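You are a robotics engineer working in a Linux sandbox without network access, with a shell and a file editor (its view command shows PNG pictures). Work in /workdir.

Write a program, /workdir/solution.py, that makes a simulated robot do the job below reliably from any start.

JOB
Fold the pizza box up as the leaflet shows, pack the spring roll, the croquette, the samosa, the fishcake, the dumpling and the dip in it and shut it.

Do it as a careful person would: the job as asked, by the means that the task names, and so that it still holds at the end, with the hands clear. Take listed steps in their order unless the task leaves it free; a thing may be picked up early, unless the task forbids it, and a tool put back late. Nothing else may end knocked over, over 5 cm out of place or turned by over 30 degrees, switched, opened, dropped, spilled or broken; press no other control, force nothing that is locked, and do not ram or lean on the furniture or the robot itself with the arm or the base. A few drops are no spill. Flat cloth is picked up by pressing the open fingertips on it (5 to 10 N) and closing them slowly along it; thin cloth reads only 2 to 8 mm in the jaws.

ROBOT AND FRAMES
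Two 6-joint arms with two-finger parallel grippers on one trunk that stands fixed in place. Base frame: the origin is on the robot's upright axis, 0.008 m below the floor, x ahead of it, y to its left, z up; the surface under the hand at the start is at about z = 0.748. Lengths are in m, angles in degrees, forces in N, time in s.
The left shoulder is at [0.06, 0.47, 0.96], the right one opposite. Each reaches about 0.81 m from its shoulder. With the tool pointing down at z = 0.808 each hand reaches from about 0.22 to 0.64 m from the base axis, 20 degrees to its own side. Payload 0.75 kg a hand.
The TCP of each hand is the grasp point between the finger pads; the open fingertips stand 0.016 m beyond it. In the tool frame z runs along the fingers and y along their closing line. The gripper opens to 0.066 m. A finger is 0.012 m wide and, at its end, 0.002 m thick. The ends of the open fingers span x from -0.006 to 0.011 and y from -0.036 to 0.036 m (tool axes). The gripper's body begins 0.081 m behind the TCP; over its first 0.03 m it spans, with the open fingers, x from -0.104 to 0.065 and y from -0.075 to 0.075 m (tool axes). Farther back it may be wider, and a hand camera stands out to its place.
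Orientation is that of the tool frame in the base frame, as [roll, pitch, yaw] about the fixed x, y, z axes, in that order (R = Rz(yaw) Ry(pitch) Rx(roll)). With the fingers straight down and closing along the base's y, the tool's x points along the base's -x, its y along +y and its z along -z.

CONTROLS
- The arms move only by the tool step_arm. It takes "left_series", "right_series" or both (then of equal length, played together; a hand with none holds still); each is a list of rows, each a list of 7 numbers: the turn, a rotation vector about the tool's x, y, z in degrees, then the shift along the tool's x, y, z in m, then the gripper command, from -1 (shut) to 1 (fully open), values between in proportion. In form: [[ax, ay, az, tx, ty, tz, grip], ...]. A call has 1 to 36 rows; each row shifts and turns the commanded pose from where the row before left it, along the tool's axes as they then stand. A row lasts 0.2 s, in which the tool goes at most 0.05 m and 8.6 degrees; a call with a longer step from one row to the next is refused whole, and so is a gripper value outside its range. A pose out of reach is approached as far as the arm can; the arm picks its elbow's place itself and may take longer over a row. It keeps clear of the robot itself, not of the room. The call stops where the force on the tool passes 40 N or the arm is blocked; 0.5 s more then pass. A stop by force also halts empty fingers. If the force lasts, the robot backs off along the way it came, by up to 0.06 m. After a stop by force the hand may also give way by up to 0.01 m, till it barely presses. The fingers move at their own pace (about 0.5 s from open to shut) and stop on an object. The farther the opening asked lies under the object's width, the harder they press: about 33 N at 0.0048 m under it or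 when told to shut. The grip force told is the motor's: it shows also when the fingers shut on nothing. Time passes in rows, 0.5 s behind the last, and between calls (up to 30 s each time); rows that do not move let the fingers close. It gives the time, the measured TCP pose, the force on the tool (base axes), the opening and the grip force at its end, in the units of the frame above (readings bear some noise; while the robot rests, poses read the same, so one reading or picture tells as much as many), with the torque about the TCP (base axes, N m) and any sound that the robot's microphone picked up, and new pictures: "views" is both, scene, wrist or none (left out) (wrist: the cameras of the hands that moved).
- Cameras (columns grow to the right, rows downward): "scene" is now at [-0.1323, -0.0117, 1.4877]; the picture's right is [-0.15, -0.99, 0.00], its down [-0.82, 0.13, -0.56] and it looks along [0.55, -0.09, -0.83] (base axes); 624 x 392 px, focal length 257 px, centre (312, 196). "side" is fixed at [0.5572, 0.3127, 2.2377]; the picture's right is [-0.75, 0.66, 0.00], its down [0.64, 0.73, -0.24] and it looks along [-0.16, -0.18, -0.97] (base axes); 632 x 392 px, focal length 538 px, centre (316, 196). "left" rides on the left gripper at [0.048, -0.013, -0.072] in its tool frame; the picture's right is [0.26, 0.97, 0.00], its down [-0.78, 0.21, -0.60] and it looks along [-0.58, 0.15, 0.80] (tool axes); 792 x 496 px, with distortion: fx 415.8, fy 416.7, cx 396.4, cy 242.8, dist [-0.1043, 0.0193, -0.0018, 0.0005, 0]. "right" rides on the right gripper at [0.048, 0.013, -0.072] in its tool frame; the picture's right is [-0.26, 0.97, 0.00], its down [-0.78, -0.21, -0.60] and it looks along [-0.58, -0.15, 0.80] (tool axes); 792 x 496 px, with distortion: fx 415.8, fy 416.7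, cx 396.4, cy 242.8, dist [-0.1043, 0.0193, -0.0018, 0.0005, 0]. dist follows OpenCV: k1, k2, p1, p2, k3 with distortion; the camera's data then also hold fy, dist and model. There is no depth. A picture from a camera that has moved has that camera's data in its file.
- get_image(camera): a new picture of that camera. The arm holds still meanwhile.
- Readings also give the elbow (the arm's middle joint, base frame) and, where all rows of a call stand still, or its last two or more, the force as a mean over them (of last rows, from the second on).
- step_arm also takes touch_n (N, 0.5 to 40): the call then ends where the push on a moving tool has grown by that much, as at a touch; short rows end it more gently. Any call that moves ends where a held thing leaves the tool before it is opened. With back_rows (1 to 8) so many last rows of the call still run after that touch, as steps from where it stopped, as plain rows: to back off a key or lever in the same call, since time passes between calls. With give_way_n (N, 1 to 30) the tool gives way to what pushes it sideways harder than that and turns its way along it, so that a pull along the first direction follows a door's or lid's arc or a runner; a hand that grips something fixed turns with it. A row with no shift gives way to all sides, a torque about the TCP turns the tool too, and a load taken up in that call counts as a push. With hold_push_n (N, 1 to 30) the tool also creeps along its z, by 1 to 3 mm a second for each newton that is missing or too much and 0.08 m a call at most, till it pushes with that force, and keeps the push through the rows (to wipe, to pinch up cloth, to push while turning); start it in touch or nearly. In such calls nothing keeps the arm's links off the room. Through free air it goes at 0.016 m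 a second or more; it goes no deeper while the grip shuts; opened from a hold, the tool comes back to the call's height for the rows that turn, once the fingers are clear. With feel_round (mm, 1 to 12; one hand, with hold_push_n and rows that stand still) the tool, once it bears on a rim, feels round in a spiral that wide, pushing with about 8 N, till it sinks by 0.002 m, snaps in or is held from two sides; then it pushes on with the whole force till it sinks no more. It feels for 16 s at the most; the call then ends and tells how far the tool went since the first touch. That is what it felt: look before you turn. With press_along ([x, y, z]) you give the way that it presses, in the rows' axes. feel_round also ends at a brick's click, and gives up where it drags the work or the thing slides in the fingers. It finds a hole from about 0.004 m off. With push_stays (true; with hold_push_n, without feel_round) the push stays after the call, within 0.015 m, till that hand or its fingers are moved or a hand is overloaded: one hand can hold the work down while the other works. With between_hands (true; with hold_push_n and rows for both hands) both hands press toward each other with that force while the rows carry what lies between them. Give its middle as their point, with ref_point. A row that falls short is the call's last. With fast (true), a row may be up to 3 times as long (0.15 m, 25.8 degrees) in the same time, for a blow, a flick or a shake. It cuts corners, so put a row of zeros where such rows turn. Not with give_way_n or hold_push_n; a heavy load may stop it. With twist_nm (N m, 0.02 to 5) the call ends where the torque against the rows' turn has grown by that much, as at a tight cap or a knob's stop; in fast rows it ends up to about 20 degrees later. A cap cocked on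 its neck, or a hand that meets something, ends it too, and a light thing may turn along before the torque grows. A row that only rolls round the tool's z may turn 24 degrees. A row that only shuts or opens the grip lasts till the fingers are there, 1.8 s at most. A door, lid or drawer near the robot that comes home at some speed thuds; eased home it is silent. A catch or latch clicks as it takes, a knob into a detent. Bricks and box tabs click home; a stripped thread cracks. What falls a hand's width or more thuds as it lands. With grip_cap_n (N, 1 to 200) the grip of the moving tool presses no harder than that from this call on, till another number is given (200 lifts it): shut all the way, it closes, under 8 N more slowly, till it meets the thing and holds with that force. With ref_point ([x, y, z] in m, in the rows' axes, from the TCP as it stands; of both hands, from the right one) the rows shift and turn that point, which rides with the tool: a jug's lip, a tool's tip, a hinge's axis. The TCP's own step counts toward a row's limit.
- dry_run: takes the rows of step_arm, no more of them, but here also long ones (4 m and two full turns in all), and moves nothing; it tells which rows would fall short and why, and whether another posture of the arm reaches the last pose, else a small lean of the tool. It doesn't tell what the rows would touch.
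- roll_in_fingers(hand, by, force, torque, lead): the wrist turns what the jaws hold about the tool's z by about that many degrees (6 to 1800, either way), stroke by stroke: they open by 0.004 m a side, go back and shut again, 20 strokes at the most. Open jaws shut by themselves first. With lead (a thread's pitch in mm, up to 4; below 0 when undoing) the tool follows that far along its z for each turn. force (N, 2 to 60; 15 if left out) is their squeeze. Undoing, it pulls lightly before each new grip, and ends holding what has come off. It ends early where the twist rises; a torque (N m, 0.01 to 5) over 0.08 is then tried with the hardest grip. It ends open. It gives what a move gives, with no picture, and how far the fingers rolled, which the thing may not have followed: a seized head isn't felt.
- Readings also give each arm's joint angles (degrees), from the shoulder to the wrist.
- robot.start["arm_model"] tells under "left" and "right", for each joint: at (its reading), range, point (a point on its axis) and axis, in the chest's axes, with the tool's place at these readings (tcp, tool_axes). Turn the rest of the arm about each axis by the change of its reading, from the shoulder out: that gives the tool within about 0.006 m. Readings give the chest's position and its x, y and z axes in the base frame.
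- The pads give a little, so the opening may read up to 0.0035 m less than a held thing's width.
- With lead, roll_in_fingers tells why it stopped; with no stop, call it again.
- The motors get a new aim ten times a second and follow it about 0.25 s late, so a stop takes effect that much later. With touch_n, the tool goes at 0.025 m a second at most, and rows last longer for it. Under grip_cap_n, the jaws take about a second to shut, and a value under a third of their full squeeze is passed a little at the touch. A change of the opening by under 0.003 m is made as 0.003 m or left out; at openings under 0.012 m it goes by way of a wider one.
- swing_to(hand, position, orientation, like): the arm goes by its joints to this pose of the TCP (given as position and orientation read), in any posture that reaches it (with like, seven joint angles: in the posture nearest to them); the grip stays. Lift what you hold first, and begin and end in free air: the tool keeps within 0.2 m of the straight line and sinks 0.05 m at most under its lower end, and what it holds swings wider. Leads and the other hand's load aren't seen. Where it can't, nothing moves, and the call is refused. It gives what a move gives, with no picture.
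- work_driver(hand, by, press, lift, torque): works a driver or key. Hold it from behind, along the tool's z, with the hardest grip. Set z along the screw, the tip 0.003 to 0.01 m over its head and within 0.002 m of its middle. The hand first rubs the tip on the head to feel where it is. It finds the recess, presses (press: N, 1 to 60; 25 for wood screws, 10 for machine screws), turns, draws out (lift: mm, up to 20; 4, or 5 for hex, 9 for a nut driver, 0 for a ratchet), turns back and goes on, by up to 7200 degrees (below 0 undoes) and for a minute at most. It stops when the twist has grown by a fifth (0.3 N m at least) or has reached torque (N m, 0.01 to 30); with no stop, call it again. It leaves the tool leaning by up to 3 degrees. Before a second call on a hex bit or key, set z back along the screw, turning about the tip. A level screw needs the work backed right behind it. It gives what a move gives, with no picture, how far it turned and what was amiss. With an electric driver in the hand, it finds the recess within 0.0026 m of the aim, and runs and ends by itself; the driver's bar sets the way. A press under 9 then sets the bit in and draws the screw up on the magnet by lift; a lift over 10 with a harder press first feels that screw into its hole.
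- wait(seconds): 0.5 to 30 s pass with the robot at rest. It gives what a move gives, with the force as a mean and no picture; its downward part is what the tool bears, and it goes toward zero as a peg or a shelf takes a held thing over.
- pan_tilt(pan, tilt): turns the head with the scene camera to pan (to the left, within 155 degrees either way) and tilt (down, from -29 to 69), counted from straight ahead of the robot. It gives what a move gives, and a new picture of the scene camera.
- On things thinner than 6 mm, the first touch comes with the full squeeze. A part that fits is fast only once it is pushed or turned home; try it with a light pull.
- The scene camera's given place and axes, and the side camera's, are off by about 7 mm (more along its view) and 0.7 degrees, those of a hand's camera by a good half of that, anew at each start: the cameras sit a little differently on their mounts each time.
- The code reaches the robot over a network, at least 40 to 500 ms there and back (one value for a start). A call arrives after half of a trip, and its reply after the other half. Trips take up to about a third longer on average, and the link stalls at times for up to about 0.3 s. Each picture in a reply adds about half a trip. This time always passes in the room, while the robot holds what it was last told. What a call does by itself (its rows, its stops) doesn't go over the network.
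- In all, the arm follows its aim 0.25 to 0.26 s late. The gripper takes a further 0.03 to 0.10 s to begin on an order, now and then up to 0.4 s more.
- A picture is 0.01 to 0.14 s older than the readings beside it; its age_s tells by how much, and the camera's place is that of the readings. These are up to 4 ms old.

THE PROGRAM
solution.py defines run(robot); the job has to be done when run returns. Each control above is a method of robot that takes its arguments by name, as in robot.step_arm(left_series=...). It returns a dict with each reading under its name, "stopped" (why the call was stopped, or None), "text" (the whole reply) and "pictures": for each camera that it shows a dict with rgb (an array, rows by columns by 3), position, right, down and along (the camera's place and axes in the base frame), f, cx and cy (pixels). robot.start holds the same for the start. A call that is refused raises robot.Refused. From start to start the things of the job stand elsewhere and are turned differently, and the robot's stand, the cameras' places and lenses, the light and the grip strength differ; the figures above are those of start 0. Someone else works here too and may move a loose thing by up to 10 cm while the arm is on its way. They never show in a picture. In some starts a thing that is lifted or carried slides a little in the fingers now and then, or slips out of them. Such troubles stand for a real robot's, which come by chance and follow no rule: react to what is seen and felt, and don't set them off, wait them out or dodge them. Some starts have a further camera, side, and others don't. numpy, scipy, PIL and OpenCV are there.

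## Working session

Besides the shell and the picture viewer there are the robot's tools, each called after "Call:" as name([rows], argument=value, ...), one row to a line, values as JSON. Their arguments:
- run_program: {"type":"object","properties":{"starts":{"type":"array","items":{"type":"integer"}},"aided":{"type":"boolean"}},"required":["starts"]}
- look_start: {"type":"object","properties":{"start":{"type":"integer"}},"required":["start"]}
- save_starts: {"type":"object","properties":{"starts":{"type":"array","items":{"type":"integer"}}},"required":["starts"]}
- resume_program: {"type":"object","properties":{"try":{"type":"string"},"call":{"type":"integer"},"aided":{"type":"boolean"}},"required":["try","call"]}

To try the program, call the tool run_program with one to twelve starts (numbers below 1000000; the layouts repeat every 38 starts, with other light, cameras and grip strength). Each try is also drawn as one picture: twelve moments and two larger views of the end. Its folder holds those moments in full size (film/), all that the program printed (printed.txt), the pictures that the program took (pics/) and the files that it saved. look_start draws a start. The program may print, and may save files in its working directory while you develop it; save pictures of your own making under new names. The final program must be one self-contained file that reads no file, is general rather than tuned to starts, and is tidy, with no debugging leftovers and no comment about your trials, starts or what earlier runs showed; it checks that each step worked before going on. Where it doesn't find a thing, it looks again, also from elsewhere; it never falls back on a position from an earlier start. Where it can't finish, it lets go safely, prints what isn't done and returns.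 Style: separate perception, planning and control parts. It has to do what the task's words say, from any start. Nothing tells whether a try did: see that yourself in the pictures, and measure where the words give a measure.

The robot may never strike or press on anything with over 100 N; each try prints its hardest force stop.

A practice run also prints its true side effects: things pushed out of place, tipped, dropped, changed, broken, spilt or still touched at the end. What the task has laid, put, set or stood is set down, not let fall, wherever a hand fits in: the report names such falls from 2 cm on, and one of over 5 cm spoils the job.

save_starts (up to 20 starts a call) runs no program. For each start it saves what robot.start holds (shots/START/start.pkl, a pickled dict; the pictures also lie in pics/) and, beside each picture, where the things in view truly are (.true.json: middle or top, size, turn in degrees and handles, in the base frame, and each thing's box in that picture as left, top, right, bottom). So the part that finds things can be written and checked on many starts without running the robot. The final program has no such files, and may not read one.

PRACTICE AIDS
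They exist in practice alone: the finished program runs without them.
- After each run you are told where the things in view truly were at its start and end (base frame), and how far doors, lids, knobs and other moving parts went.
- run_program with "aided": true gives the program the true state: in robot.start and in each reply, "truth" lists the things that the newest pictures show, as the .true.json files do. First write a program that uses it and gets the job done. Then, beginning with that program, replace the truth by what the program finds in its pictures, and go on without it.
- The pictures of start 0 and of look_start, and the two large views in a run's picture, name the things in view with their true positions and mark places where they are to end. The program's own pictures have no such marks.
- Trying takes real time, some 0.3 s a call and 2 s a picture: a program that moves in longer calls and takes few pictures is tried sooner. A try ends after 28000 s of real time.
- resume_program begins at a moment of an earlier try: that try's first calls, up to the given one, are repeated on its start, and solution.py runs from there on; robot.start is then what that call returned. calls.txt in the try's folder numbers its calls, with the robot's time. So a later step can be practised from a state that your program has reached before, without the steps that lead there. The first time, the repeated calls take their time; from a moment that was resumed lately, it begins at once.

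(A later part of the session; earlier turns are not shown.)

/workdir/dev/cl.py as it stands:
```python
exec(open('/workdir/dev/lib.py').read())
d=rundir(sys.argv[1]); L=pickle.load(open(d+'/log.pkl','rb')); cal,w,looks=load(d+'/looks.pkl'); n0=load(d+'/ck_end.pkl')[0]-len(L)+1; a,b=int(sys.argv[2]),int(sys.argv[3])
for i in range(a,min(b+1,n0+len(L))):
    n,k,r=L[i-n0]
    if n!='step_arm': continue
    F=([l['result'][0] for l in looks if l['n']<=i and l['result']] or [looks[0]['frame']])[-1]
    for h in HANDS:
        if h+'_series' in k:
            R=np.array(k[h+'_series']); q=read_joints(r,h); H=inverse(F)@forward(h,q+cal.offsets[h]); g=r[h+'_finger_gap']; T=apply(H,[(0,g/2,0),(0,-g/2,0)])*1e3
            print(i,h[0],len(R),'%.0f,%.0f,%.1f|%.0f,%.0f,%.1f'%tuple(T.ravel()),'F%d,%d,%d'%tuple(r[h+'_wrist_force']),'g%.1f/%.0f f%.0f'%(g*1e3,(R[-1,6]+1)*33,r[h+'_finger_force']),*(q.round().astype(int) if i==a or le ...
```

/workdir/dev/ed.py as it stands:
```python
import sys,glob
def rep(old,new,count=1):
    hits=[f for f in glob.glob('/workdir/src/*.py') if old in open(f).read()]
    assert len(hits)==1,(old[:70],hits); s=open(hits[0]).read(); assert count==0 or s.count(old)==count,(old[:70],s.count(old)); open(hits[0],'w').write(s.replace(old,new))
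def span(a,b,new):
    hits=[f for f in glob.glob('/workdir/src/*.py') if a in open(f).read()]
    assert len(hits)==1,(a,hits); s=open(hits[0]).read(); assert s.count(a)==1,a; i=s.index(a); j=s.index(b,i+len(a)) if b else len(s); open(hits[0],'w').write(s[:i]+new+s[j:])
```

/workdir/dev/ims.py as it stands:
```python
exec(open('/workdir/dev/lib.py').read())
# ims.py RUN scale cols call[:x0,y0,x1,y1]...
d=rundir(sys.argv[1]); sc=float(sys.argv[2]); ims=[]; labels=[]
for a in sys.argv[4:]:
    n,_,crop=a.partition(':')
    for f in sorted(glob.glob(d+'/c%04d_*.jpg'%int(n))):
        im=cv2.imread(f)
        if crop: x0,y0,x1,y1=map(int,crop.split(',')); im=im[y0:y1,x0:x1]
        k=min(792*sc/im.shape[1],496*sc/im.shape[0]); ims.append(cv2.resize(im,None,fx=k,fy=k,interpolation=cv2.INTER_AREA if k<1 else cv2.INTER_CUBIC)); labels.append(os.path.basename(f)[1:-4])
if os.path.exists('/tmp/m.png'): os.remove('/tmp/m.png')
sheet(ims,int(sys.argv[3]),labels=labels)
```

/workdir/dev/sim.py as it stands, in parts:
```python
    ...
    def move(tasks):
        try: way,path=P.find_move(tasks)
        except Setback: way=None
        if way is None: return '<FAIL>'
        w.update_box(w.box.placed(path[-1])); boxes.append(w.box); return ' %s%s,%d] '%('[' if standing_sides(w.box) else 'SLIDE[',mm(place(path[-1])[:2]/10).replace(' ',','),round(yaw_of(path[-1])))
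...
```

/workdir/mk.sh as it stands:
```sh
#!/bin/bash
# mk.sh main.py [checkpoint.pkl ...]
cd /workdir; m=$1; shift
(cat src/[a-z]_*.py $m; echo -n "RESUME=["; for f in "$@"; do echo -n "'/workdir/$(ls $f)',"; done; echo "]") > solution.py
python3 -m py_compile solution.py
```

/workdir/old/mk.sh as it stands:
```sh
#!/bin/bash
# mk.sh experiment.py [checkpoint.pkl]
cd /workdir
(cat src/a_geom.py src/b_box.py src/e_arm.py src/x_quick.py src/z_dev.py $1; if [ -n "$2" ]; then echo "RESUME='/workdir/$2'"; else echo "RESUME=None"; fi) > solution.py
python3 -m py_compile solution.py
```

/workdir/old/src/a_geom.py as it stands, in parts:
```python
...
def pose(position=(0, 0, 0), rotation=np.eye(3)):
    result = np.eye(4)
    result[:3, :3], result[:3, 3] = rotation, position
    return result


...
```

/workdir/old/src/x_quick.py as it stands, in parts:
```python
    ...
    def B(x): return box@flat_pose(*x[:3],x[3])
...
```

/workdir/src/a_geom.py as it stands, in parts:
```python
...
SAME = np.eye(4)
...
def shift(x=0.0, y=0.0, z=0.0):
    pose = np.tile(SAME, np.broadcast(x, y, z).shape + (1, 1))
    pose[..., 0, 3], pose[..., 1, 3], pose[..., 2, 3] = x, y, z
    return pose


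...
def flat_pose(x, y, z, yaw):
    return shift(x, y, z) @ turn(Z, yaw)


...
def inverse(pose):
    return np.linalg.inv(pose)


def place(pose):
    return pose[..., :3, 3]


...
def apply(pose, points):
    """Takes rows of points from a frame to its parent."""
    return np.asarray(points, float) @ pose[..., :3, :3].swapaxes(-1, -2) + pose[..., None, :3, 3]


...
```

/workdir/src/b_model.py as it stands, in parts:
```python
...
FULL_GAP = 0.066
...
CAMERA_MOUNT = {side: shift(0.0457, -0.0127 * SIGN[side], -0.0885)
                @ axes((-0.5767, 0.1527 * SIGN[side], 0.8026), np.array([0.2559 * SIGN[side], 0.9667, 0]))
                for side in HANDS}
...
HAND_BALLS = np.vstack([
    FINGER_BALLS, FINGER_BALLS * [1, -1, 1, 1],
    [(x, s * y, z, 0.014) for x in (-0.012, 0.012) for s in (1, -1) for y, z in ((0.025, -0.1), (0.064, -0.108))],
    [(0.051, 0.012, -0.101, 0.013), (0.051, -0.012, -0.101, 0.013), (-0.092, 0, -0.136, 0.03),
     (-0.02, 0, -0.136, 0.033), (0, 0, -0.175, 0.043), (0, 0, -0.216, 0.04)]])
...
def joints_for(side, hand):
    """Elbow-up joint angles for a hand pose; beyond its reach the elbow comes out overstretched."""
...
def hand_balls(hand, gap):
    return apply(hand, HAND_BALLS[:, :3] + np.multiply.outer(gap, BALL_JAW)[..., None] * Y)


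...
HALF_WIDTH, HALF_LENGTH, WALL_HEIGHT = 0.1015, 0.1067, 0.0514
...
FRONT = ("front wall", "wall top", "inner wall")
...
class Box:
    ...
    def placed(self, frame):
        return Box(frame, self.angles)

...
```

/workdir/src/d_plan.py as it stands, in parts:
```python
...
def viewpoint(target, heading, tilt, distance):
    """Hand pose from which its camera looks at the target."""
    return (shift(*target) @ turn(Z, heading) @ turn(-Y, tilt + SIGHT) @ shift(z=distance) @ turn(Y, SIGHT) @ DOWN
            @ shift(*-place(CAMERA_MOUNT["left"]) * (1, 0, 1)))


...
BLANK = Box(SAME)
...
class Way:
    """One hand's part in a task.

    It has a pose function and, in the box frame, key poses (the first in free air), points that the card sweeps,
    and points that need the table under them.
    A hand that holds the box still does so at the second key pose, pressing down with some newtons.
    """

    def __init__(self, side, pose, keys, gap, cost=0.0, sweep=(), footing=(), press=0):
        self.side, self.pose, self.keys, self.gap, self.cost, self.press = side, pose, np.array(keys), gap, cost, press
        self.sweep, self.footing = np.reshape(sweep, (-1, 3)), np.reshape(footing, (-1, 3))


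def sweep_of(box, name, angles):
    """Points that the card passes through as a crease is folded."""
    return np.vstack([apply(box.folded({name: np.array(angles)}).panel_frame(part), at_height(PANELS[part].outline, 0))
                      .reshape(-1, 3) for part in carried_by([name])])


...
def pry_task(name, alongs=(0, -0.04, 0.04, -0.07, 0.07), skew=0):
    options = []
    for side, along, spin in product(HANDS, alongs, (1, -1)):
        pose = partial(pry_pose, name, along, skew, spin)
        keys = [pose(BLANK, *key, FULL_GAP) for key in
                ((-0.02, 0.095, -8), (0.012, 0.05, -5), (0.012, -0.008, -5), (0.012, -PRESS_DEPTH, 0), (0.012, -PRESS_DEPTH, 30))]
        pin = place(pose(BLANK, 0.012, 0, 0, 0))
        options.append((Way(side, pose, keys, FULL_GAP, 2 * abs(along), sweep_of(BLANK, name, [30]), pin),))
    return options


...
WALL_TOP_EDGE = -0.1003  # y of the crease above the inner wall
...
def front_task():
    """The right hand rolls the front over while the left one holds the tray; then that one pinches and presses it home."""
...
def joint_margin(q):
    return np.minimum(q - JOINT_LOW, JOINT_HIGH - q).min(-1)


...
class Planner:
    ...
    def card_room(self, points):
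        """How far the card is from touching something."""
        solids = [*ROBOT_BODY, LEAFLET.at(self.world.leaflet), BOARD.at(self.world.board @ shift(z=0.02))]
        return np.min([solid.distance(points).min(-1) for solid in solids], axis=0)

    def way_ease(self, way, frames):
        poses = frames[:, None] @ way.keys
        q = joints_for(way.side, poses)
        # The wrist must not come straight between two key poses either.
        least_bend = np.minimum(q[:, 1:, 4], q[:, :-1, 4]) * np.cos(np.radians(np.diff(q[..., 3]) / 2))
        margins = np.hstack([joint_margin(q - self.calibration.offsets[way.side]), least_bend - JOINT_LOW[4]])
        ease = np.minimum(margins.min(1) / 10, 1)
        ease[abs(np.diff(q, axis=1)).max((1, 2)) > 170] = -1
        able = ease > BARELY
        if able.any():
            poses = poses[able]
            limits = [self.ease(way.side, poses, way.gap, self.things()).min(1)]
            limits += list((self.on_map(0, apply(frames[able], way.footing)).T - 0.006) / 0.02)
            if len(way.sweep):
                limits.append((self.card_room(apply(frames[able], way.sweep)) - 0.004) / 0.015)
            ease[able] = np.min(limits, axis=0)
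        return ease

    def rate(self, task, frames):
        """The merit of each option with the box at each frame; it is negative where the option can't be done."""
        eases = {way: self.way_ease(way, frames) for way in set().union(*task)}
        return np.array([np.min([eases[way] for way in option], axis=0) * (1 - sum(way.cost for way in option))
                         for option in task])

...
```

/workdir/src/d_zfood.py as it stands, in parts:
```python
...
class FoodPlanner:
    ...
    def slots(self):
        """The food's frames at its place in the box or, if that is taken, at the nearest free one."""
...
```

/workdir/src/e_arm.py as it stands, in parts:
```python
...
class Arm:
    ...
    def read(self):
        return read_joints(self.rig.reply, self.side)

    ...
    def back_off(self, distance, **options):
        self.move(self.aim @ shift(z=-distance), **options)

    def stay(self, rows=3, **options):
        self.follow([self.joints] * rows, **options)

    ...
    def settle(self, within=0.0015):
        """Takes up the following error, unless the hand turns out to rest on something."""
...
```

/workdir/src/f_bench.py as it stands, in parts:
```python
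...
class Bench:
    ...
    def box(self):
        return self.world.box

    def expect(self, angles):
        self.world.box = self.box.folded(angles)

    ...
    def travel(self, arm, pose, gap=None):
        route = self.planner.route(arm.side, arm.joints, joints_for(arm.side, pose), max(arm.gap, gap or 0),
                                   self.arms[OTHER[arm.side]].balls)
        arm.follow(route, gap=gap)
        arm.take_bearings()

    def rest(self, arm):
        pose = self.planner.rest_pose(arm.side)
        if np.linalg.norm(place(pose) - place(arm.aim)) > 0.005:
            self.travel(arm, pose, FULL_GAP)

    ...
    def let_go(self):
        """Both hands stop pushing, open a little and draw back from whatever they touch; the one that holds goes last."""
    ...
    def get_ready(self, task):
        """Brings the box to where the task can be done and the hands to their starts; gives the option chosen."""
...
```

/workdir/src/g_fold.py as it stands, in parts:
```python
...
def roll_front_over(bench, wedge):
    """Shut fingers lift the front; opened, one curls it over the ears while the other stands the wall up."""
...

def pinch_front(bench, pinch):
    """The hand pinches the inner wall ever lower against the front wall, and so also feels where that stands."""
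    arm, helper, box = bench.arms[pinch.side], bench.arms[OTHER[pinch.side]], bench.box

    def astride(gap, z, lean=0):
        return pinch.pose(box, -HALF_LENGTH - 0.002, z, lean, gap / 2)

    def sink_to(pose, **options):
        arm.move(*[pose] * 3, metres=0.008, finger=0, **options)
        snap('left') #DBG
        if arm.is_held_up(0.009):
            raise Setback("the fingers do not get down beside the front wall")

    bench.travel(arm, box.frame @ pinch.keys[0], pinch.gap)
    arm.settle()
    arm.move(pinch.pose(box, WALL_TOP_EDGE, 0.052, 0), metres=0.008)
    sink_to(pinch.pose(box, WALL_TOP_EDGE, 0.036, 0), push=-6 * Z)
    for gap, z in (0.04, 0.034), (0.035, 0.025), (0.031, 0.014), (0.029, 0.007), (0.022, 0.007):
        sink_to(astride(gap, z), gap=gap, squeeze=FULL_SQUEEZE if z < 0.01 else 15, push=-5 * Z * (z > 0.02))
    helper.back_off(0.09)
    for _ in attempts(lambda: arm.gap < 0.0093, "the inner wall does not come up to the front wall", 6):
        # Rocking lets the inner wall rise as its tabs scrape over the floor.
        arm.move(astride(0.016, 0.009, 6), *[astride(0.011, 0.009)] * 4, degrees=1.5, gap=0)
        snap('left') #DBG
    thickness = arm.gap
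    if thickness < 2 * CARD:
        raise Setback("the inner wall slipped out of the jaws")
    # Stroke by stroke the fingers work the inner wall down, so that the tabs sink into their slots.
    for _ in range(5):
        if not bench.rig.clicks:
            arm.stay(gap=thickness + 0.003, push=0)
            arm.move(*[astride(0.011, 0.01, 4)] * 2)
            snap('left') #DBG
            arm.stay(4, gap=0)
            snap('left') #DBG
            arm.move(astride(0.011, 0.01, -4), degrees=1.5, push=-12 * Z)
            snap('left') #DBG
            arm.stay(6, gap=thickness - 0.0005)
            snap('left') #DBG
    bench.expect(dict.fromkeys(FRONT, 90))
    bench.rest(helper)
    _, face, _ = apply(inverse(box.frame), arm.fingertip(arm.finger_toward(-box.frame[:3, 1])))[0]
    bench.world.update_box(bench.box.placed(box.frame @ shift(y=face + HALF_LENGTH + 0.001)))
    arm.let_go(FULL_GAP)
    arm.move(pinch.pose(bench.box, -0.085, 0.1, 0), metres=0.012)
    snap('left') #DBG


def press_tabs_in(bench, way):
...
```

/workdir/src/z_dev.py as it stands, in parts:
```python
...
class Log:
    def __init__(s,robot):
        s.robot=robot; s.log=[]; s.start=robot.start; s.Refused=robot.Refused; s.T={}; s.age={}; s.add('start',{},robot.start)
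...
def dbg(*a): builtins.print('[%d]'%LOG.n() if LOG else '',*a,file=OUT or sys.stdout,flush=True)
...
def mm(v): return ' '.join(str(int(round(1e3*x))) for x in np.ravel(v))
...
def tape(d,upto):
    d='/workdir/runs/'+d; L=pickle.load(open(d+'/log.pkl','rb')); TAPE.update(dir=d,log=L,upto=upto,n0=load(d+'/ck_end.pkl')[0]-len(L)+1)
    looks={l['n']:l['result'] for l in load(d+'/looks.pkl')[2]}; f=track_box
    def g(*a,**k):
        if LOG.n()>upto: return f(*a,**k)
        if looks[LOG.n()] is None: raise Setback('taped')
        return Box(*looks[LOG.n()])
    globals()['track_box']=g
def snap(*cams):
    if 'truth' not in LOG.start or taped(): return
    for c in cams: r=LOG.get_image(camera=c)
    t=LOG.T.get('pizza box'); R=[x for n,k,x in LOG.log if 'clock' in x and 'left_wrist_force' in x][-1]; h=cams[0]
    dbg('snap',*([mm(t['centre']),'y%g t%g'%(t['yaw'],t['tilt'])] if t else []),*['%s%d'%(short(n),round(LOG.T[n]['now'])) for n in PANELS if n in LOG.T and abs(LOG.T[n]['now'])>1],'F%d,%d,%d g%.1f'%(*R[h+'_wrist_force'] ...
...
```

```bash
cd /workdir && python3 - <<'E'
exec(open('dev/ed.py').read())
rep('def pinch_front(bench, pinch):','def pinch_front(bench, pinch, wedge):')
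rep('        pinch_front(bench, pinch)\n','        pinch_front(bench, pinch, wedge)\n')
span('    # Stroke by stroke the fingers','    bench.expect(dict.fromkeys(FRONT, 90))\n    bench.rest(helper)','''    # Stroke by stroke the fingers work the inner wall down, so that the tabs sink into their slots.
    for stroke in range(6):
        if bench.rig.clicks:
            break
        if stroke == 3:  # the other hand helps by bearing on the wall's top
            helper.move(*wedge.pose(box, WALL_TOP_EDGE + 0.006, [0.075, 0.053], 43), metres=0.008, gap=0)
            helper.press(-16 * Z)
            snap('right') #DBG
        arm.stay(gap=thickness + 0.003, push=0)
        arm.move(*[astride(0.011, 0.01, 4)] * 2)
        snap('left') #DBG
        arm.stay(4, gap=0)
        arm.move(astride(0.011, 0.01, -4), degrees=1.5, push=-12 * Z)
        arm.stay(6, gap=thickness - 0.0005)
        snap('left') #DBG
    if helper.force.any():
        helper.let_go(0)
        helper.back_off(0.09)
''')
rep('''    It has a pose function and, in the box frame, key poses (the first in free air), points that the card sweeps,
    and points that need the table under them.
''','''    It has a pose function and, in the box frame, key poses (the first in free air), points that the card sweeps,
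    points that need the table under them, and how far the work may shove the box along x.
''')
rep('''    def __init__(self, side, pose, keys, gap, cost=0.0, sweep=(), footing=(), press=0):
        self.side, self.pose, self.keys, self.gap, self.cost, self.press = side, pose, np.array(keys), gap, cost, press
        self.sweep, self.footing = np.reshape(sweep, (-1, 3)), np.reshape(footing, (-1, 3))
''','''    def __init__(self, side, pose, keys, gap, cost=0.0, sweep=(), footing=(), press=0, shove=0.0):
        self.side, self.pose, self.keys, self.gap, self.cost, self.press = side, pose, np.array(keys), gap, cost, press
        self.sweep, self.footing, self.shove = np.reshape(sweep, (-1, 3)), np.reshape(footing, (-1, 3)), shove
''')
rep('''        options.append((Way(side, pose, keys, FULL_GAP, 2 * abs(along), sweep_of(BLANK, name, [30]), pin),))
''','''        shove = 0.009 * (name == "near side")
        options.append((Way(side, pose, keys, FULL_GAP, 2 * abs(along), sweep_of(BLANK, name, [30]), pin, shove=shove),))
''')
rep('''    def way_ease(self, way, frames):''','''    def shove_ease(self, shove, frames):
        corners = sweep_of(self.world.box.placed(SAME), "floor", [0])
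        return (self.card_room(apply(frames, corners[corners[:, 0] > HALF_WIDTH] + shove * X)) - 0.004) / 0.015

    def way_ease(self, way, frames):''')
rep('''        eases = {way: self.way_ease(way, frames) for way in set().union(*task)}
''','''        ways = set().union(*task)
        shove = max(way.shove for way in ways)
        most = self.shove_ease(shove, frames) if shove else 1
        eases = {way: np.minimum(self.way_ease(way, frames), most) for way in ways}
''')
E
cat > /tmp/main.py <<'E'
def main(bench):
    wedge, _, pinch, press = bench.get_ready(front_task())
    bench.doubt = dict.fromkeys(FRONT, (0, 90))
    roll_front_over(bench, wedge)
    pinch_front(bench, pinch, wedge)
    if bench.rig.clicks: press_tabs_in(bench, press)
tape('095_start329',654)
E
./mk.sh /tmp/main.py runs/095_start329/ck_2.pkl; cat dev/sim.py; (OMP_NUM_THREADS=1 python3 dev/sim.py > /tmp/sim_new.txt 2>&1 &)
```

```text
exec(open('/workdir/dev/lib.py').read())
from multiprocessing import Pool
def one(s):
    w=offline_world(s); P=Planner(w,Calibration()); t0=time.time(); boxes=[w.box]; out=f'{s}: '
    m=lambda t:P.rate(t,w.box.frame[None]).max(); order=P.sides_in_order()
    A=[x for n in order for x in((n[0],ear_lift_task(n),{n:12}),(n[0].upper(),pry_task(n),{n:45}),('o',side_fold_task(n),{n:85}))]+[('e',ear_task(n),{n:90}) for n in EARS]
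    A+=[('R',front_task(),dict.fromkeys(FRONT,90)),('L',back_wall_task(),{'back wall':35,'lid':5})]+[('w',wing_task(n,35,5),{n:90}) for n in WINGS]+[('f',flap_task(35,5),{'back wall':30,'lid':10,'lid flap':75}),('P',None,{}),('C',closing_task(),{})]
    def move(tasks):
        try: way,path=P.find_move(tasks)
        except Setback: way=None
        if way is None: return '<FAIL>'
        w.update_box(w.box.placed(path[-1])); boxes.append(w.box); return ' %s%s,%d] '%('[' if standing_sides(w.box) else 'SLIDE[',mm(place(path[-1])[:2]/10).replace(' ',','),round(yaw_of(path[-1])))
    for i,(n,t,after) in enumerate(A):
        if n=='P':
            tasks=[closing_task()]+[reach_task(f.slot) for f in reversed(FOODS.values())]
            if not all(P.choose(t) for t in tasks): out+=move(tasks)
            out+='{'
            for name in FOODS:
                for k in range(3):
                    try: st=FoodPlanner(P,name).next_stage()
                    except Setback: out+='<FAIL>'; del w.foods[name]; break
                    w.foods[name]=st.goal; d=np.linalg.norm(place(inverse(w.box.frame)@st.goal)[:2]-FOODS[name].slot); out+=st.side[0]+'%d'%round(np.degrees(np.arccos(-st.grip[2,2])))
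                    if d<0.02: break
                    out+='>' if not w.in_box(st.goal) else '~'
            out+='}'; continue
        if P.choose(t) is None: out+=move([a[1] for a in A[i:-2]] or [t])
        out+=n+(str(int(m(t)*10)) if m(t)<0.3 else ''); w.box=w.box.folded(after)
    return out+' %ds'%(time.time()-t0),plan_pic(w,boxes,0.62 if len(S)>8 else 1.5)
if __name__=='__main__':
    S=[int(a) for a in sys.argv[1:]] or range(38); R=[r for r in Pool(2).imap(one,S) if not print(r[0],flush=True)]; sheet([r[1] for r in R],8 if len(S)>8 else 3,labels=S)
```

Call:
resume_program(try="095_start329", call=654, aided=true)

```text
start 329: the program ran to its end; ended at 1237 s after 70 calls; force stops 0; side effects: none; picture: runs/097_start329/film.png
truly, at the start (base frame, m): pizza box middle [0.348, 0.246, 0.737], turned -7.0 degrees; spring roll middle [0.386, -0.098, 0.757], turned -180.0 degrees; pizza box inside top [0.348, 0.247, 0.738], turned -7.0 degrees; croquette middle [0.342, -0.163, 0.758], turned 171.0 degrees; samosa middle [0.426, -0.183, 0.755], turned -174.0 degrees; fishcake middle [0.331, -0.242, 0.754], turned 176.0 degrees; dumpling middle [0.415, -0.263, 0.758], turned 168.0 degrees; dip middle [0.37, -0.33, 0.761], turned -169.0 degrees; chopping board middle [0.378, -0.215, 0.74], turned 176.0 degrees; pizza box inner wall middle [0.324, 0.058, 0.737], turned to 0.0 degrees (shut 90.0, open 0.0); pizza box wall top middle [0.327, 0.086, 0.737], turned to -0.0 degrees (shut 90.0, open 0.0); pizza box front wall middle [0.331, 0.115, 0.737], turned to -0.0 degrees (shut 90.0, open 0.0); pizza box right front ear middle [0.457, 0.098, 0.737], turned to -0.0 degrees (shut 90.0, open 0.0); pizza box left front ear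 middle [0.205, 0.13, 0.737], turned to -0.0 degrees (shut 90.0, open 0.0); pizza box right side middle [0.474, 0.23, 0.737], turned to 0.0 degrees (shut 90.0, open 0.0); pizza box leaflet middle [0.634, 0.126, 0.868], turned -90.0 degrees
truly, at the end (base frame, m): pizza box middle [0.382, 0.234, 0.737], turned 4.0 degrees; spring roll middle [0.386, -0.098, 0.757], turned -180.0 degrees; pizza box inside top [0.381, 0.235, 0.738], turned 4.0 degrees; croquette middle [0.342, -0.163, 0.758], turned 171.0 degrees; samosa middle [0.426, -0.183, 0.755], turned -174.0 degrees; fishcake middle [0.331, -0.242, 0.754], turned 176.0 degrees; dumpling middle [0.415, -0.263, 0.758], turned 168.0 degrees; dip middle [0.37, -0.33, 0.761], turned -169.0 degrees; pizza box right front ear middle [0.465, 0.134, 0.767], turned to 88.2 degrees (shut 90.0, open 0.0); pizza box inner wall middle [0.389, 0.119, 0.793], turned to 70.8 degrees (shut 90.0, open 0.0); pizza box wall top middle [0.39, 0.096, 0.781], turned to 35.6 degrees (shut 90.0, open 0.0); pizza box front wall middle [0.389, 0.112, 0.757], turned to 52.4 degrees (shut 90.0, open 0.0); pizza box right side middle [0.488, 0.24, 0.762], turned to 79.3 degrees (shut 90.0, open 0.0); pizza box left front ear middle [0.312, 0.125, 0.766], turned to 88.3 degrees (shut 90.0, open 0.0); pizza box leaflet middle [0.652, 0.112, 0.868], turned -95.0 degrees; pizza box right back ear middle [0.453, 0.34, 0.767], turned to 92.7 degrees (shut 90.0, open 0.0)
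truly, parts that move: pizza box inner wall turns from 90 (shut) to 0 (open) degrees: 0 at the start, 0 to 121.3 on the way, 70.8 at the end; pizza box wall top turns from 90 (shut) to 0 (open) degrees: -0 at the start, -0 to 66.1 on the way, 35.6 at the end; pizza box front wall turns from 90 (shut) to 0 (open) degrees: -0 at the start, -0 to 91.6 on the way, 52.4 at the end; pizza box right front ear turns from 90 (shut) to 0 (open) degrees: -0 at the start, -0 to 97.9 on the way, 88.2 at the end; pizza box left front ear turns from 90 (shut) to 0 (open) degrees: -0 at the start, -0 to 121.7 on the way, 88.3 at the end; pizza box right side turns from 90 (shut) to 0 (open) degrees: 0 at the start, 0 to 88.2 on the way, 79.3 at the end; pizza box right back ear turns from 90 (shut) to 0 (open) degrees: 93.2 at the start, 92.7 to 93.2 on the way, 92.7 at the end; pizza box back wall turns from 90 (shut) to 0 (open) degrees: -0.2 at the start, -0.2 to 1.4 on the way, 0 at the end
```

```bash
cd /workdir; cut -c1-120 runs/097_start329/out.txt | grep -v STOPPED| head -50; python3 dev/cl.py 097_329 688 700 | cut -c1-120 | head -40; cat /tmp/sim_new.txt | cut -c1-150
```

```text
[626] ready r[-0.068,0] l[ns,-0.04,0,1] l[0.068,0] l[0,90]
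[655] snap 384 229 737 y2 t0 fw91 wt34 iw92 ns83 nfe93 fs84 ffe93 F2,-2,16 g61.9
[657] snap 384 230 740 y2 t2 fw88 wt34 iw94 ns84 nfe89 fs84 ffe89 fbe93 F6,-6,0 g46.7
[659] snap 384 228 741 y3 t2 fw89 wt32 iw104 ns84 nfe89 fs84 ffe89 F-5,4,4 g41.7
[661] snap 388 224 739 y3 t1 fw89 wt34 iw109 ns85 nfe90 fs85 ffe90 F-3,3,2 g37.2
[663] snap 389 224 737 y3 t0 fw89 wt40 iw114 ns86 nfe90 fs86 ffe90 F-2,3,3 g30.3
[666] snap 387 226 737 y4 t0 fw90 wt43 iw120 ns87 nfe90 fs87 ffe90 F6,-5,-2 g22.4
[669] snap 387 227 740 y3 t1 fw90 wt59 iw120 ns88 nfe90 fs88 ffe90 F6,-7,-4 g8.3
[672] snap 387 226 739 y3 t1 fw90 wt56 iw119 ns88 nfe90 fs88 ffe90 F-6,6,0 g12.2
[676] snap 384 230 737 y3 t0 fw90 wt61 iw118 ns88 nfe90 fs88 ffe90 F0,0,0 g9.4
[679] snap 386 227 739 y3 t1 fw90 wt56 iw121 ns88 nfe90 fs88 ffe90 F-5,6,1 g15.5
[683] snap 385 229 737 y3 t0 fw90 wt61 iw119 ns88 nfe90 fs88 ffe90 F-1,1,3 g8.7
[686] snap 386 223 737 y3 t0 fw90 wt54 iw118 ns88 nfe90 fs88 ffe90 F-5,5,1 g15.0
[690] snap 385 227 737 y3 t0 fw90 wt61 iw119 ns88 nfe90 fs88 ffe90 F-2,1,1 g9.4
[694] snap 385 227 737 y3 t0 fw90 wt61 iw119 ns88 nfe90 fs88 ffe90 F5,7,13 g0.0
[698] snap 382 227 737 y4 t0 fw90 wt60 iw116 ns88 nfe90 fs88 ffe90 F-4,4,2 g15.0
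[702] snap 381 227 737 y4 t0 fw90 wt62 iw118 ns88 nfe90 fs88 ffe90 F-1,1,0 g9.2
[705] snap 381 224 737 y3 t0 fw90 wt57 iw120 ns88 nfe90 fs88 ffe90 F-7,6,1 g11.1
[709] snap 381 226 737 y3 t0 fw90 wt61 iw119 ns88 nfe90 fs88 ffe90 F-1,1,2 g8.7
[712] snap 382 226 737 y4 t0 fw90 wt57 iw120 ns88 nfe90 fs88 ffe90 F-5,5,1 g11.1
[716] snap 382 227 737 y3 t0 fw90 wt61 iw119 ns88 nfe90 fs88 ffe90 F-3,1,1 g9.0
[724] snap 382 234 737 y4 t0 fw52 wt36 iw71 nfe88 fs79 ffe88 fbe93 F1,0,-3 g65.8
[724] CK end t=1237 real=149
0: fFo [39,19,4] n2N1o [35,17,0] eeeeRL2w2w1f2 [34,7,0] {r15r21r33r15r15r0}C 9s
1: fFo [37,42,-20] nNo [35,22,8] ee [35,24,0] eeRL2w2w2f2 [33,9,-8] {r25r25r0~l0r15r15r0}C 12s
2: nNo [39,29,-8] fFoeeee [41,24,-8] RLwwf [38,6,-8] {r15r25r0~l0r15r15r0}C 6s
3: nNofFoe [39,21,0] eeeRLwwf [36,6,0] {r25r29r33r15r15r0}C 6s
4: fFon2N1oe [34,2,-16] eeeRLwwf{r15r15r15r0r0r0}C 2s
5: fFo [43,30,0] nNo [39,27,-8] eeeeR [39,22,0] Lwwf [34,14,0] {l15r15~l0r15~l0r25r25r15}C 8s
6: fFonNo [39,26,-8] eeeeR [39,22,0] Lwwf [36,12,0] {r33r0>l15r0>l15l25r25r15}C 8s
7: fFo [40,36,-24] nNoeee [40,25,-8] eRLwwf [33,19,-8] {r15>l0r0>l0r0>l0r0>l0l15l15}C 6s
8: nNo [38,20,8] fFoeeeeRLw [38,20,0] wf [35,6,-8] {r15r21r33r15r0r15}C 7s
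9: fFo [39,20,-8] nN2oeeeeRLwwf [33,7,-8] {r15r21r33r15r0r0}C 3s
10: fF SLIDE[29,25,2] o [40,29,8] nNo [38,29,-8] eeeeR [39,22,0] Lwwf [36,14,8] {l0l28l33r33r0>l0r15}C 6s
11: nNo [39,27,-8] fFoeeeeR [40,21,-8] Lwwf [35,6,-8] {r15r25r33r15r0r0}C 7s
12: nNo [35,26,0] fFoeeeeRL2w2w2f2 [36,15,8] {l25r0>l15l25r0>l15l33r15}C 5s
13: n1N2o [36,24,16] fFo [39,26,-8] eeeeR2 [39,22,0] Lwwf [36,14,8] {r33r0>l0r0>l0l25r0>l0r15}C 9s
14: fFo [43,22,0] nNo [38,31,-8] eeee [40,27,-8] R [40,22,0] Lwwf [34,16,0] {l15l33l15r33l25r15}C 11s
15: nN SLIDE[48,21,-25] o [50,16,48] fFo [50,22,-48] eee [49,22,-16] e [50,19,-40] R2 [49,16,0] Lwwf [44,9,-16] {l21l31l33r25r15r15}C 10s
16: fFo [41,35,-32] nNoeee [38,20,0] eRLwwf [34,7,0] {r15r21r33r15r15r0}C 7s
17: f1Fo [43,19,0] nNoe [38,20,0] eeeRLwwf [34,7,0] {r15r21r33r15r15r0}C 6s
18: nNo [35,25,0] fFoeeeeRL2w2w2f2 [33,7,-16] {r15r15r33r15r0r0}C 4s
19: fFo [41,22,-8] nNoeeeeRLwwf [33,7,-8] {r28~l0r21r33r15r0r0}C 5s
20:  SLIDE[30,29,-13] fFo [43,32,0] nNo [40,27,-8] eeee [38,29,-8] R [39,22,0] Lwwf [35,19,-8] {l0l28l25r0>l0r0>l0r25}C 13s
21: f SLIDE[36,11,-10] Fo [43,14,0] nNoe [36,19,0] eeeRLwwf [34,7,0] {r29r21r33r15r15r0}C 6s
22: nNo [39,29,-8] fFoeeeeR [41,22,-8] Lwwf [36,7,0] {r15r29r33r15r15r0}C 9s
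23: nNo [39,29,-8] fFoeeeeR [40,22,0] Lwwf [39,6,-8] {r25r33r0~l0r15r15r15}C 9s
24: nNo [38,20,8] fFoeeeeRLw [38,20,0] wf [34,7,0] {r21~l0r21r33r15r15r0}C 10s
25:  SLIDE[30,25,-7] fFo [41,35,-24] nNoeee [36,21,0] eRLwwf [33,9,-16] {r25r25r0~l0r15r0r0}C 7s
26: nNo [38,29,-8] fFoeeeeR [39,22,-8] Lwwf [34,7,-8] {r15r21r33r15r0r0}C 9s
27: fFo [38,34,16] nN1o [36,25,0] eeeeRL1w1w1f1 [33,9,-8] {r15r25r0~l0r15r15r0}C 5s
28: nNo [38,26,-8] fFoeeeeR [41,22,-8] Lwwf [36,6,-8] {r15r21r33r15r15r0}C 10s
29: nNo [38,29,-8] fFoeeeeR [39,24,0] Lwwf [36,6,0] {r28~l0r21r25r15r15r0}C 13s
30: fFo [41,14,8] nNoe [38,20,0] eeeRLwwf [34,7,0] {r15r21r33r15r15r25}C 8s
31: nNo [36,26,0] fFoeeeeR [39,22,0] Lwwf [43,2,0] {r15r29r25r15r15r0}C 11s
32: fFon2Noe [39,22,0] eeeRLwwf [35,6,0] {r15r21r33r15r15r15}C 5s
33: fFo [44,25,-8] nNoeeeeR [44,20,-8] Lwwf [33,7,-8] {r15r21r33r15r0r0}C 9s
34: fFo [41,24,0] nNoeeeeRLwwf [34,7,0] {r15r21r33r15r15r0}C 4s
35: fFo [41,22,-8] nNoeeeeRLwwf [33,7,-8] {r15r21r33r15r0r0}C 6s
36: nNo [38,20,8] fFoeeeeRLw [39,20,0] wf [36,6,0] {r15r29r33r15r15r0}C 9s
37: fF1o [44,32,-8] nNo [38,29,-8] eeeeR [39,22,0] Lwwf [38,15,0] {r21>l0l21r0>l0l15l25l15}C 8sTraceback (most recent call last):
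  File "/workdir/dev/cl.py", line 6, in <module>
    F=([l['result'][0] for l in looks if l['n']<=i and l['result']] or [looks[0]['frame']])[-1]
                                                                        ~~~~~^^^
IndexError: list index out of range
```

```bash
cd /workdir && python3 - <<'E'
exec(open('dev/ed.py').read())
rep('def pinch_front(bench, pinch, wedge):','''def crease_wall_top(bench, pinch):
    """Pressed close to the wall, the front pushes the ears down and bends at the wall's top rather than farther in."""
    arm, pose = bench.arms[pinch.side], partial(pinch.pose, bench.box, WALL_TOP_EDGE + 0.009, lean=0)
    bench.travel(arm, pose(0.085), 0)
    arm.settle()
    arm.move(pose(0.05), metres=0.008)
    snap('left') #DBG
    arm.press(-15 * Z)
    snap('left') #DBG
    arm.stay(2, push=0)
    arm.move(pose(0.085))


def pinch_front(bench, pinch):''')
rep('        pinch_front(bench, pinch, wedge)\n','        crease_wall_top(bench, pinch)\n        pinch_front(bench, pinch)\n')
rep('''    bench.travel(arm, box.frame @ pinch.keys[0], pinch.gap)
    arm.settle()
''','''    arm.move(*[box.frame @ pinch.keys[0]] * 3, gap=pinch.gap)
    arm.settle()
    snap('left') #DBG
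''')
span('    for stroke in range(6):\n        if bench.rig.clicks:','    bench.expect(dict.fromkeys(FRONT, 90))\n    bench.rest(helper)','''    for _ in range(5):
        if not bench.rig.clicks:
            arm.stay(gap=thickness + 0.003, push=0)
            arm.move(*[astride(0.011, 0.01, 4)] * 2)
            arm.stay(4, gap=0)
            arm.move(astride(0.011, 0.01, -4), degrees=1.5, push=-12 * Z)
            arm.stay(6, gap=thickness - 0.0005)
            snap('left') #DBG
''')
E
sed -i "s/or \[looks\[0\]\['frame'\]\]/or [w.box.frame]/" dev/cl.py
cat > /tmp/main.py <<'E'
def main(bench):
    wedge, _, pinch, press = bench.get_ready(front_task())
    bench.doubt = dict.fromkeys(FRONT, (0, 90))
    roll_front_over(bench, wedge)
    crease_wall_top(bench, pinch)
    pinch_front(bench, pinch)
    if bench.rig.clicks: press_tabs_in(bench, press)
tape('095_start329',647)
E
./mk.sh /tmp/main.py runs/095_start329/ck_2.pkl
```

```text
(no output)
```

Call:
resume_program(try="095_start329", call=647, aided=true)

```text
start 329: the program ran to its end; ended at 1226 s after 74 calls; force stops 0; side effects: none; picture: runs/098_start329/film.png
truly, at the start (base frame, m): pizza box middle [0.348, 0.246, 0.737], turned -7.0 degrees; spring roll middle [0.386, -0.098, 0.757], turned -180.0 degrees; pizza box inside top [0.348, 0.247, 0.738], turned -7.0 degrees; croquette middle [0.342, -0.163, 0.758], turned 171.0 degrees; samosa middle [0.426, -0.183, 0.755], turned -174.0 degrees; fishcake middle [0.331, -0.242, 0.754], turned 176.0 degrees; dumpling middle [0.415, -0.263, 0.758], turned 168.0 degrees; dip middle [0.37, -0.33, 0.761], turned -169.0 degrees; chopping board middle [0.378, -0.215, 0.74], turned 176.0 degrees; pizza box inner wall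 middle [0.324, 0.058, 0.737], turned to 0.0 degrees (shut 90.0, open 0.0); pizza box wall top middle [0.327, 0.086, 0.737], turned to -0.0 degrees (shut 90.0, open 0.0); pizza box front wall middle [0.331, 0.115, 0.737], turned to -0.0 degrees (shut 90.0, open 0.0); pizza box right front ear middle [0.457, 0.098, 0.737], turned to -0.0 degrees (shut 90.0, open 0.0); pizza box left front ear middle [0.205, 0.13, 0.737], turned to -0.0 degrees (shut 90.0, open 0.0); pizza box right side middle [0.474, 0.23, 0.737], turned to 0.0 degrees (shut 90.0, open 0.0); pizza box leaflet middle [0.634, 0.126, 0.868], turned -90.0 degrees
truly, at the end (base frame, m): pizza box middle [0.384, 0.237, 0.737], turned 4.0 degrees; spring roll middle [0.386, -0.098, 0.757], turned -180.0 degrees; pizza box inside top [0.384, 0.239, 0.738], turned 4.0 degrees; croquette middle [0.342, -0.163, 0.758], turned 171.0 degrees; samosa middle [0.426, -0.183, 0.755], turned -174.0 degrees; fishcake middle [0.331, -0.242, 0.754], turned 176.0 degrees; dumpling middle [0.415, -0.263, 0.758], turned 168.0 degrees; dip middle [0.37, -0.33, 0.761], turned -169.0 degrees; pizza box right front ear middle [0.468, 0.138, 0.767], turned to 88.1 degrees (shut 90.0, open 0.0); pizza box inner wall middle [0.392, 0.122, 0.793], turned to 71.6 degrees (shut 90.0, open 0.0); pizza box wall top middle [0.393, 0.099, 0.781], turned to 33.8 degrees (shut 90.0, open 0.0); pizza box front wall middle [0.392, 0.115, 0.757], turned to 52.4 degrees (shut 90.0, open 0.0); pizza box right side middle [0.49, 0.244, 0.762], turned to 79.3 degrees (shut 90.0, open 0.0); pizza box left front ear middle [0.315, 0.128, 0.766], turned to 88.4 degrees (shut 90.0, open 0.0); pizza box leaflet middle [0.652, 0.112, 0.868], turned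 -95.0 degrees; pizza box right back ear middle [0.456, 0.344, 0.767], turned to 92.7 degrees (shut 90.0, open 0.0)
truly, parts that move: pizza box inner wall turns from 90 (shut) to 0 (open) degrees: 0 at the start, 0 to 121.3 on the way, 71.6 at the end; pizza box wall top turns from 90 (shut) to 0 (open) degrees: -0 at the start, -0 to 61.1 on the way, 33.8 at the end; pizza box front wall turns from 90 (shut) to 0 (open) degrees: -0 at the start, -0 to 91.6 on the way, 52.4 at the end; pizza box right front ear turns from 90 (shut) to 0 (open) degrees: -0 at the start, -0 to 98.7 on the way, 88.1 at the end; pizza box left front ear turns from 90 (shut) to 0 (open) degrees: -0 at the start, -0 to 121.7 on the way, 88.4 at the end; pizza box right side turns from 90 (shut) to 0 (open) degrees: 0 at the start, 0 to 88 on the way, 79.3 at the end; pizza box right back ear turns from 90 (shut) to 0 (open) degrees: 93.2 at the start, 92.7 to 93.2 on the way, 92.7 at the end; pizza box back wall turns from 90 (shut) to 0 (open) degrees: -0.2 at the start, -0.2 to 1.4 on the way, 0 at the end
```

```bash
cd /workdir; cut -c1-120 runs/098_start329/out.txt | grep -v STOPPED| head -50; python3 dev/cl.py 098_329 648 664 | cut -c1-100
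```

```text
[626] ready r[-0.068,0] l[ns,-0.04,0,1] l[0.068,0] l[0,90]
[654] snap 384 229 737 y2 t0 fw89 wt52 iw42 ns83 nfe96 fs83 ffe96 F-6,3,16 g0.0
[657] snap 385 229 737 y2 t0 fw90 wt54 iw42 ns84 nfe97 fs84 ffe98 F2,-2,16 g0.0
[665] snap 385 229 737 y2 t0 fw91 wt55 iw40 ns84 nfe99 fs84 ffe99 F-3,2,0 g61.9
[668] snap 385 229 737 y2 t0 fw91 wt51 iw77 ns85 nfe94 fs85 ffe94 F-1,1,6 g61.9
[671] snap 383 234 737 y3 t0 fw88 wt52 iw82 ns85 nfe89 fs85 ffe89 F2,-2,-2 g39.4
[674] snap 385 231 737 y3 t0 fw88 wt51 iw92 ns86 nfe89 fs86 ffe89 F-1,0,2 g34.8
[677] snap 386 230 737 y3 t0 fw88 wt51 iw99 ns86 nfe89 fs86 ffe89 F-1,1,4 g30.3
[679] snap 386 227 737 y3 t0 fw89 wt51 iw106 ns87 nfe90 fs87 ffe90 F-1,2,4 g28.1
[682] snap 386 228 737 y3 t0 fw90 wt52 iw112 ns87 nfe90 fs87 ffe90 F1,0,5 g21.1
[685] snap 385 228 738 y3 t0 fw90 wt59 iw120 ns88 nfe90 fs88 ffe90 F3,-4,-3 g8.2
[691] snap 384 227 737 y3 t0 fw90 wt61 iw119 ns88 nfe90 fs88 ffe90 F-2,0,0 g9.2
[697] snap 384 226 737 y3 t0 fw90 wt61 iw119 ns88 nfe90 fs88 ffe90 F-1,0,0 g9.2
[703] snap 384 228 737 y3 t0 fw90 wt61 iw119 ns88 nfe90 fs88 ffe90 F-2,1,1 g9.2
[709] snap 384 228 737 y3 t0 fw90 wt61 iw118 ns88 nfe90 fs88 ffe90 F-2,1,1 g9.2
[714] NOTE left hand out of reach, approached as far as the arm can row 1 (row 1: the arm can't take that pose from this
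[716] snap 385 227 737 y3 t0 fw90 wt61 iw119 ns88 nfe90 fs88 ffe90 F-2,1,0 g9.4
[721] snap 384 237 737 y4 t0 fw52 wt34 iw72 nfe88 fs79 ffe88 fbe93 F1,0,-3 g66.0
[721] CK end t=1225 real=146
648 l 16 66,-88,86.8|66,-88,86.8 F-6,3,0 g0.0/0 f24 -40 41 71 2 68 -42 
649 l 1 71,-90,83.3|71,-90,83.3 F-6,5,0 g0.0/0 f24 
650 l 1 71,-89,87.7|71,-89,87.7 F7,-5,0 g0.0/0 f23 
651 l 1 66,-89,85.4|66,-89,85.4 F7,-5,-2 g0.0/0 f23 
652 l 1 68,-91,85.4|68,-91,85.4 F2,-1,0 g0.0/0 f23 
653 l 5 67,-91,57.5|67,-91,57.5 F-6,3,16 g0.0/0 f24 
655 l 3 68,-91,57.1|68,-91,57.1 F-5,2,21 g0.0/0 f23 
656 l 3 67,-90,56.8|67,-90,56.8 F2,-2,16 g0.0/0 f24 
658 l 2 68,-90,57.8|68,-90,57.8 F3,-3,-2 g0.0/0 f24 
659 l 2 69,-90,84.8|69,-90,84.8 F0,0,-4 g0.0/0 f23 
660 l 3 70,-68,81.5|69,-130,81.5 F-6,5,0 g61.9/62 f0 
661 l 1 69,-67,86.5|68,-129,86.4 F7,-5,-1 g61.9/62 f0 
662 l 1 67,-67,84.1|67,-128,83.9 F6,-5,-1 g61.9/62 f0 
663 l 1 67,-67,84.2|66,-129,84.2 F-2,2,-1 g61.9/62 f0 
664 l 1 67,-67,84.9|67,-129,84.9 F-3,2,0 g61.9/62 f0 
```

```bash
cd /workdir && cat > /tmp/main.py <<'E'
def main(bench):
    wedge, _, pinch, press = bench.get_ready(front_task())
    bench.doubt = dict.fromkeys(FRONT, (0, 90))
    roll_front_over(bench, wedge)
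    snap('right','left','scene')
    arm=bench.arms['left']; F=bench.box.frame
    for tgt,hd,tilt,dist in (((0.06,-0.1,0.045),-90,62,0.17),((-0.06,-0.1,0.045),-90,62,0.17),((-0.1,-0.1,0.05),-20,45,0.16)):
        P=F@viewpoint(tgt,hd,tilt,dist); q=joints_for('left',P); dbg('margin',joint_margin(q),mm(place(inverse(F)@P)))
        if joint_margin(q)>0:
            try:
                bench.travel(arm,shift(z=0.07)@P,FULL_GAP); snap('left'); arm.move(shift(z=0.03)@P); snap('left'); arm.move(shift(z=0.08)@P)
            except Setback as e: dbg(e)
tape('095_start329',647)
E
./mk.sh /tmp/main.py runs/095_start329/ck_2.pkl; python3 - <<'E'
exec(open('/workdir/dev/lib.py').read())
F=flat_pose(.392,.232,.735,3.7)
for tgt,hd,tilt,dist in (((0.06,-0.1,0.045),-90,62,0.17),((-0.06,-0.1,0.045),-90,62,0.17),((-0.1,-0.1,0.05),-20,45,0.16),((-0.06,-0.1,0.045),-90,40,0.17),((0.06,-0.1,0.045),90,-80,0.17),((0.06,-0.1,0.045),90,-90,0.17),((-0.06,-0.1,0.045),90,-85,0.17)):
    P=F@viewpoint(tgt,hd,tilt,dist); q=joints_for('left',P); B=apply(inverse(F),hand_balls(P,.066)); print(q.round(),joint_margin(q),mm(place(inverse(F)@P)),'cam',mm(place(inverse(F)@P@CAMERA_MOUNT['left'])),'low',mm((B[:,2]-HAND_BALLS[:,3]).min()))
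E
python3 dev/ims.py 098_329 0.8 2 654 668 682 691
```

```text
[-11.  37. 110. -86.  59. 142.] 31.610948386305637 60 -32 73 cam 47 67 75 low 63
[ -18.   27.  136. -102.   57.  162.] 12.351408297740988 -60 -32 73 cam -73 67 75 low 63
[ -80.   14.  133.   80.   40. -132.] 30.32790365548088 -145 -84 92 cam -238 -63 123 low 91
[-30.  13. 130. -72.  34. 117.] 24.315042681181623 -60 -48 97 cam -73 44 135 low 96
[ -8.  49. 108. -96.  76. -23.] 20.181750158392838 60 -29 64 cam 73 50 125 low -33
[  -7.   58.  103. -100.   87.  -18.] 11.44326352993982 60 -27 52 cam 73 62 98 low -70
[ -12.   50.  131. -106.   85.    0.] 19.93603657623583 -60 -28 58 cam -47 56 111 low -52
```

View /tmp/m.png

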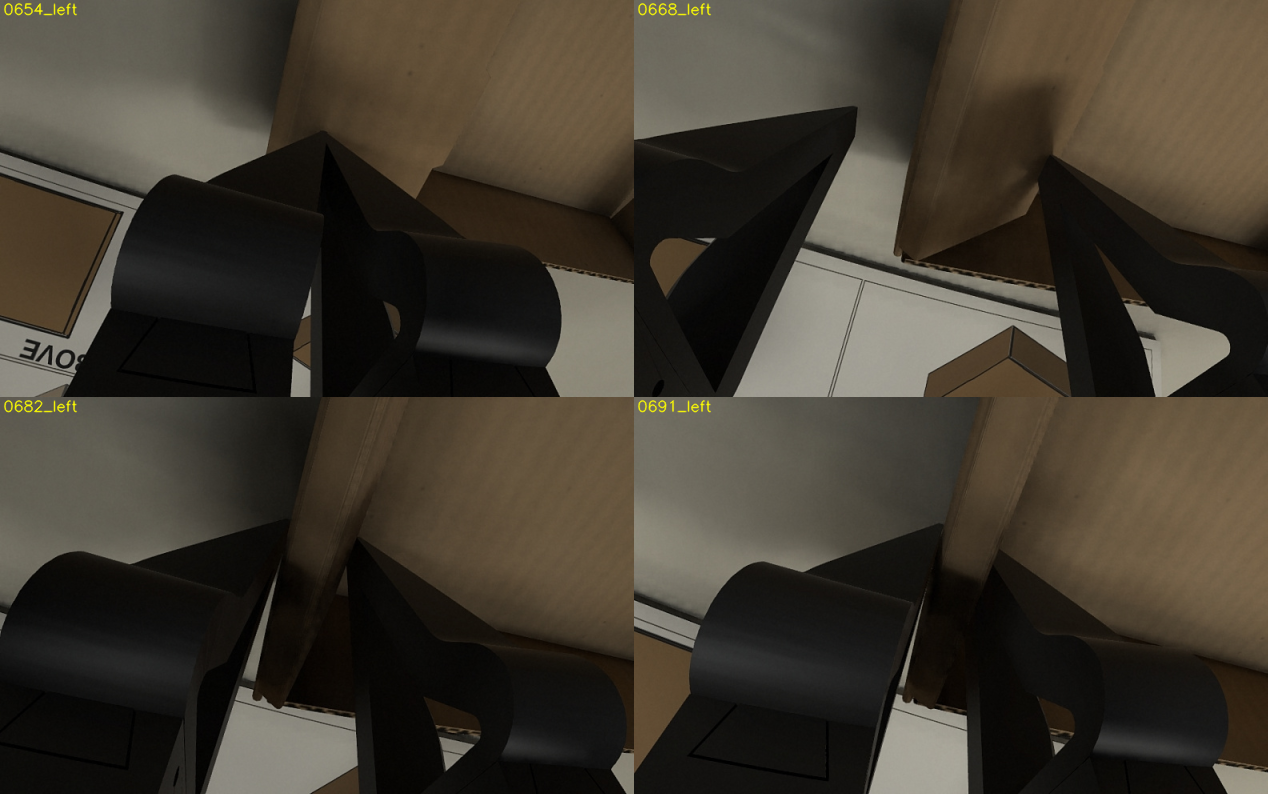

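```bash
cd /workdir && sed -i 's/arm.move(shift(z=0.03)@P)/arm.move(shift(z=0.003)@P)/' /tmp/main.py && ./mk.sh /tmp/main.py runs/095_start329/ck_2.pkl
```

```text
(no output)
```

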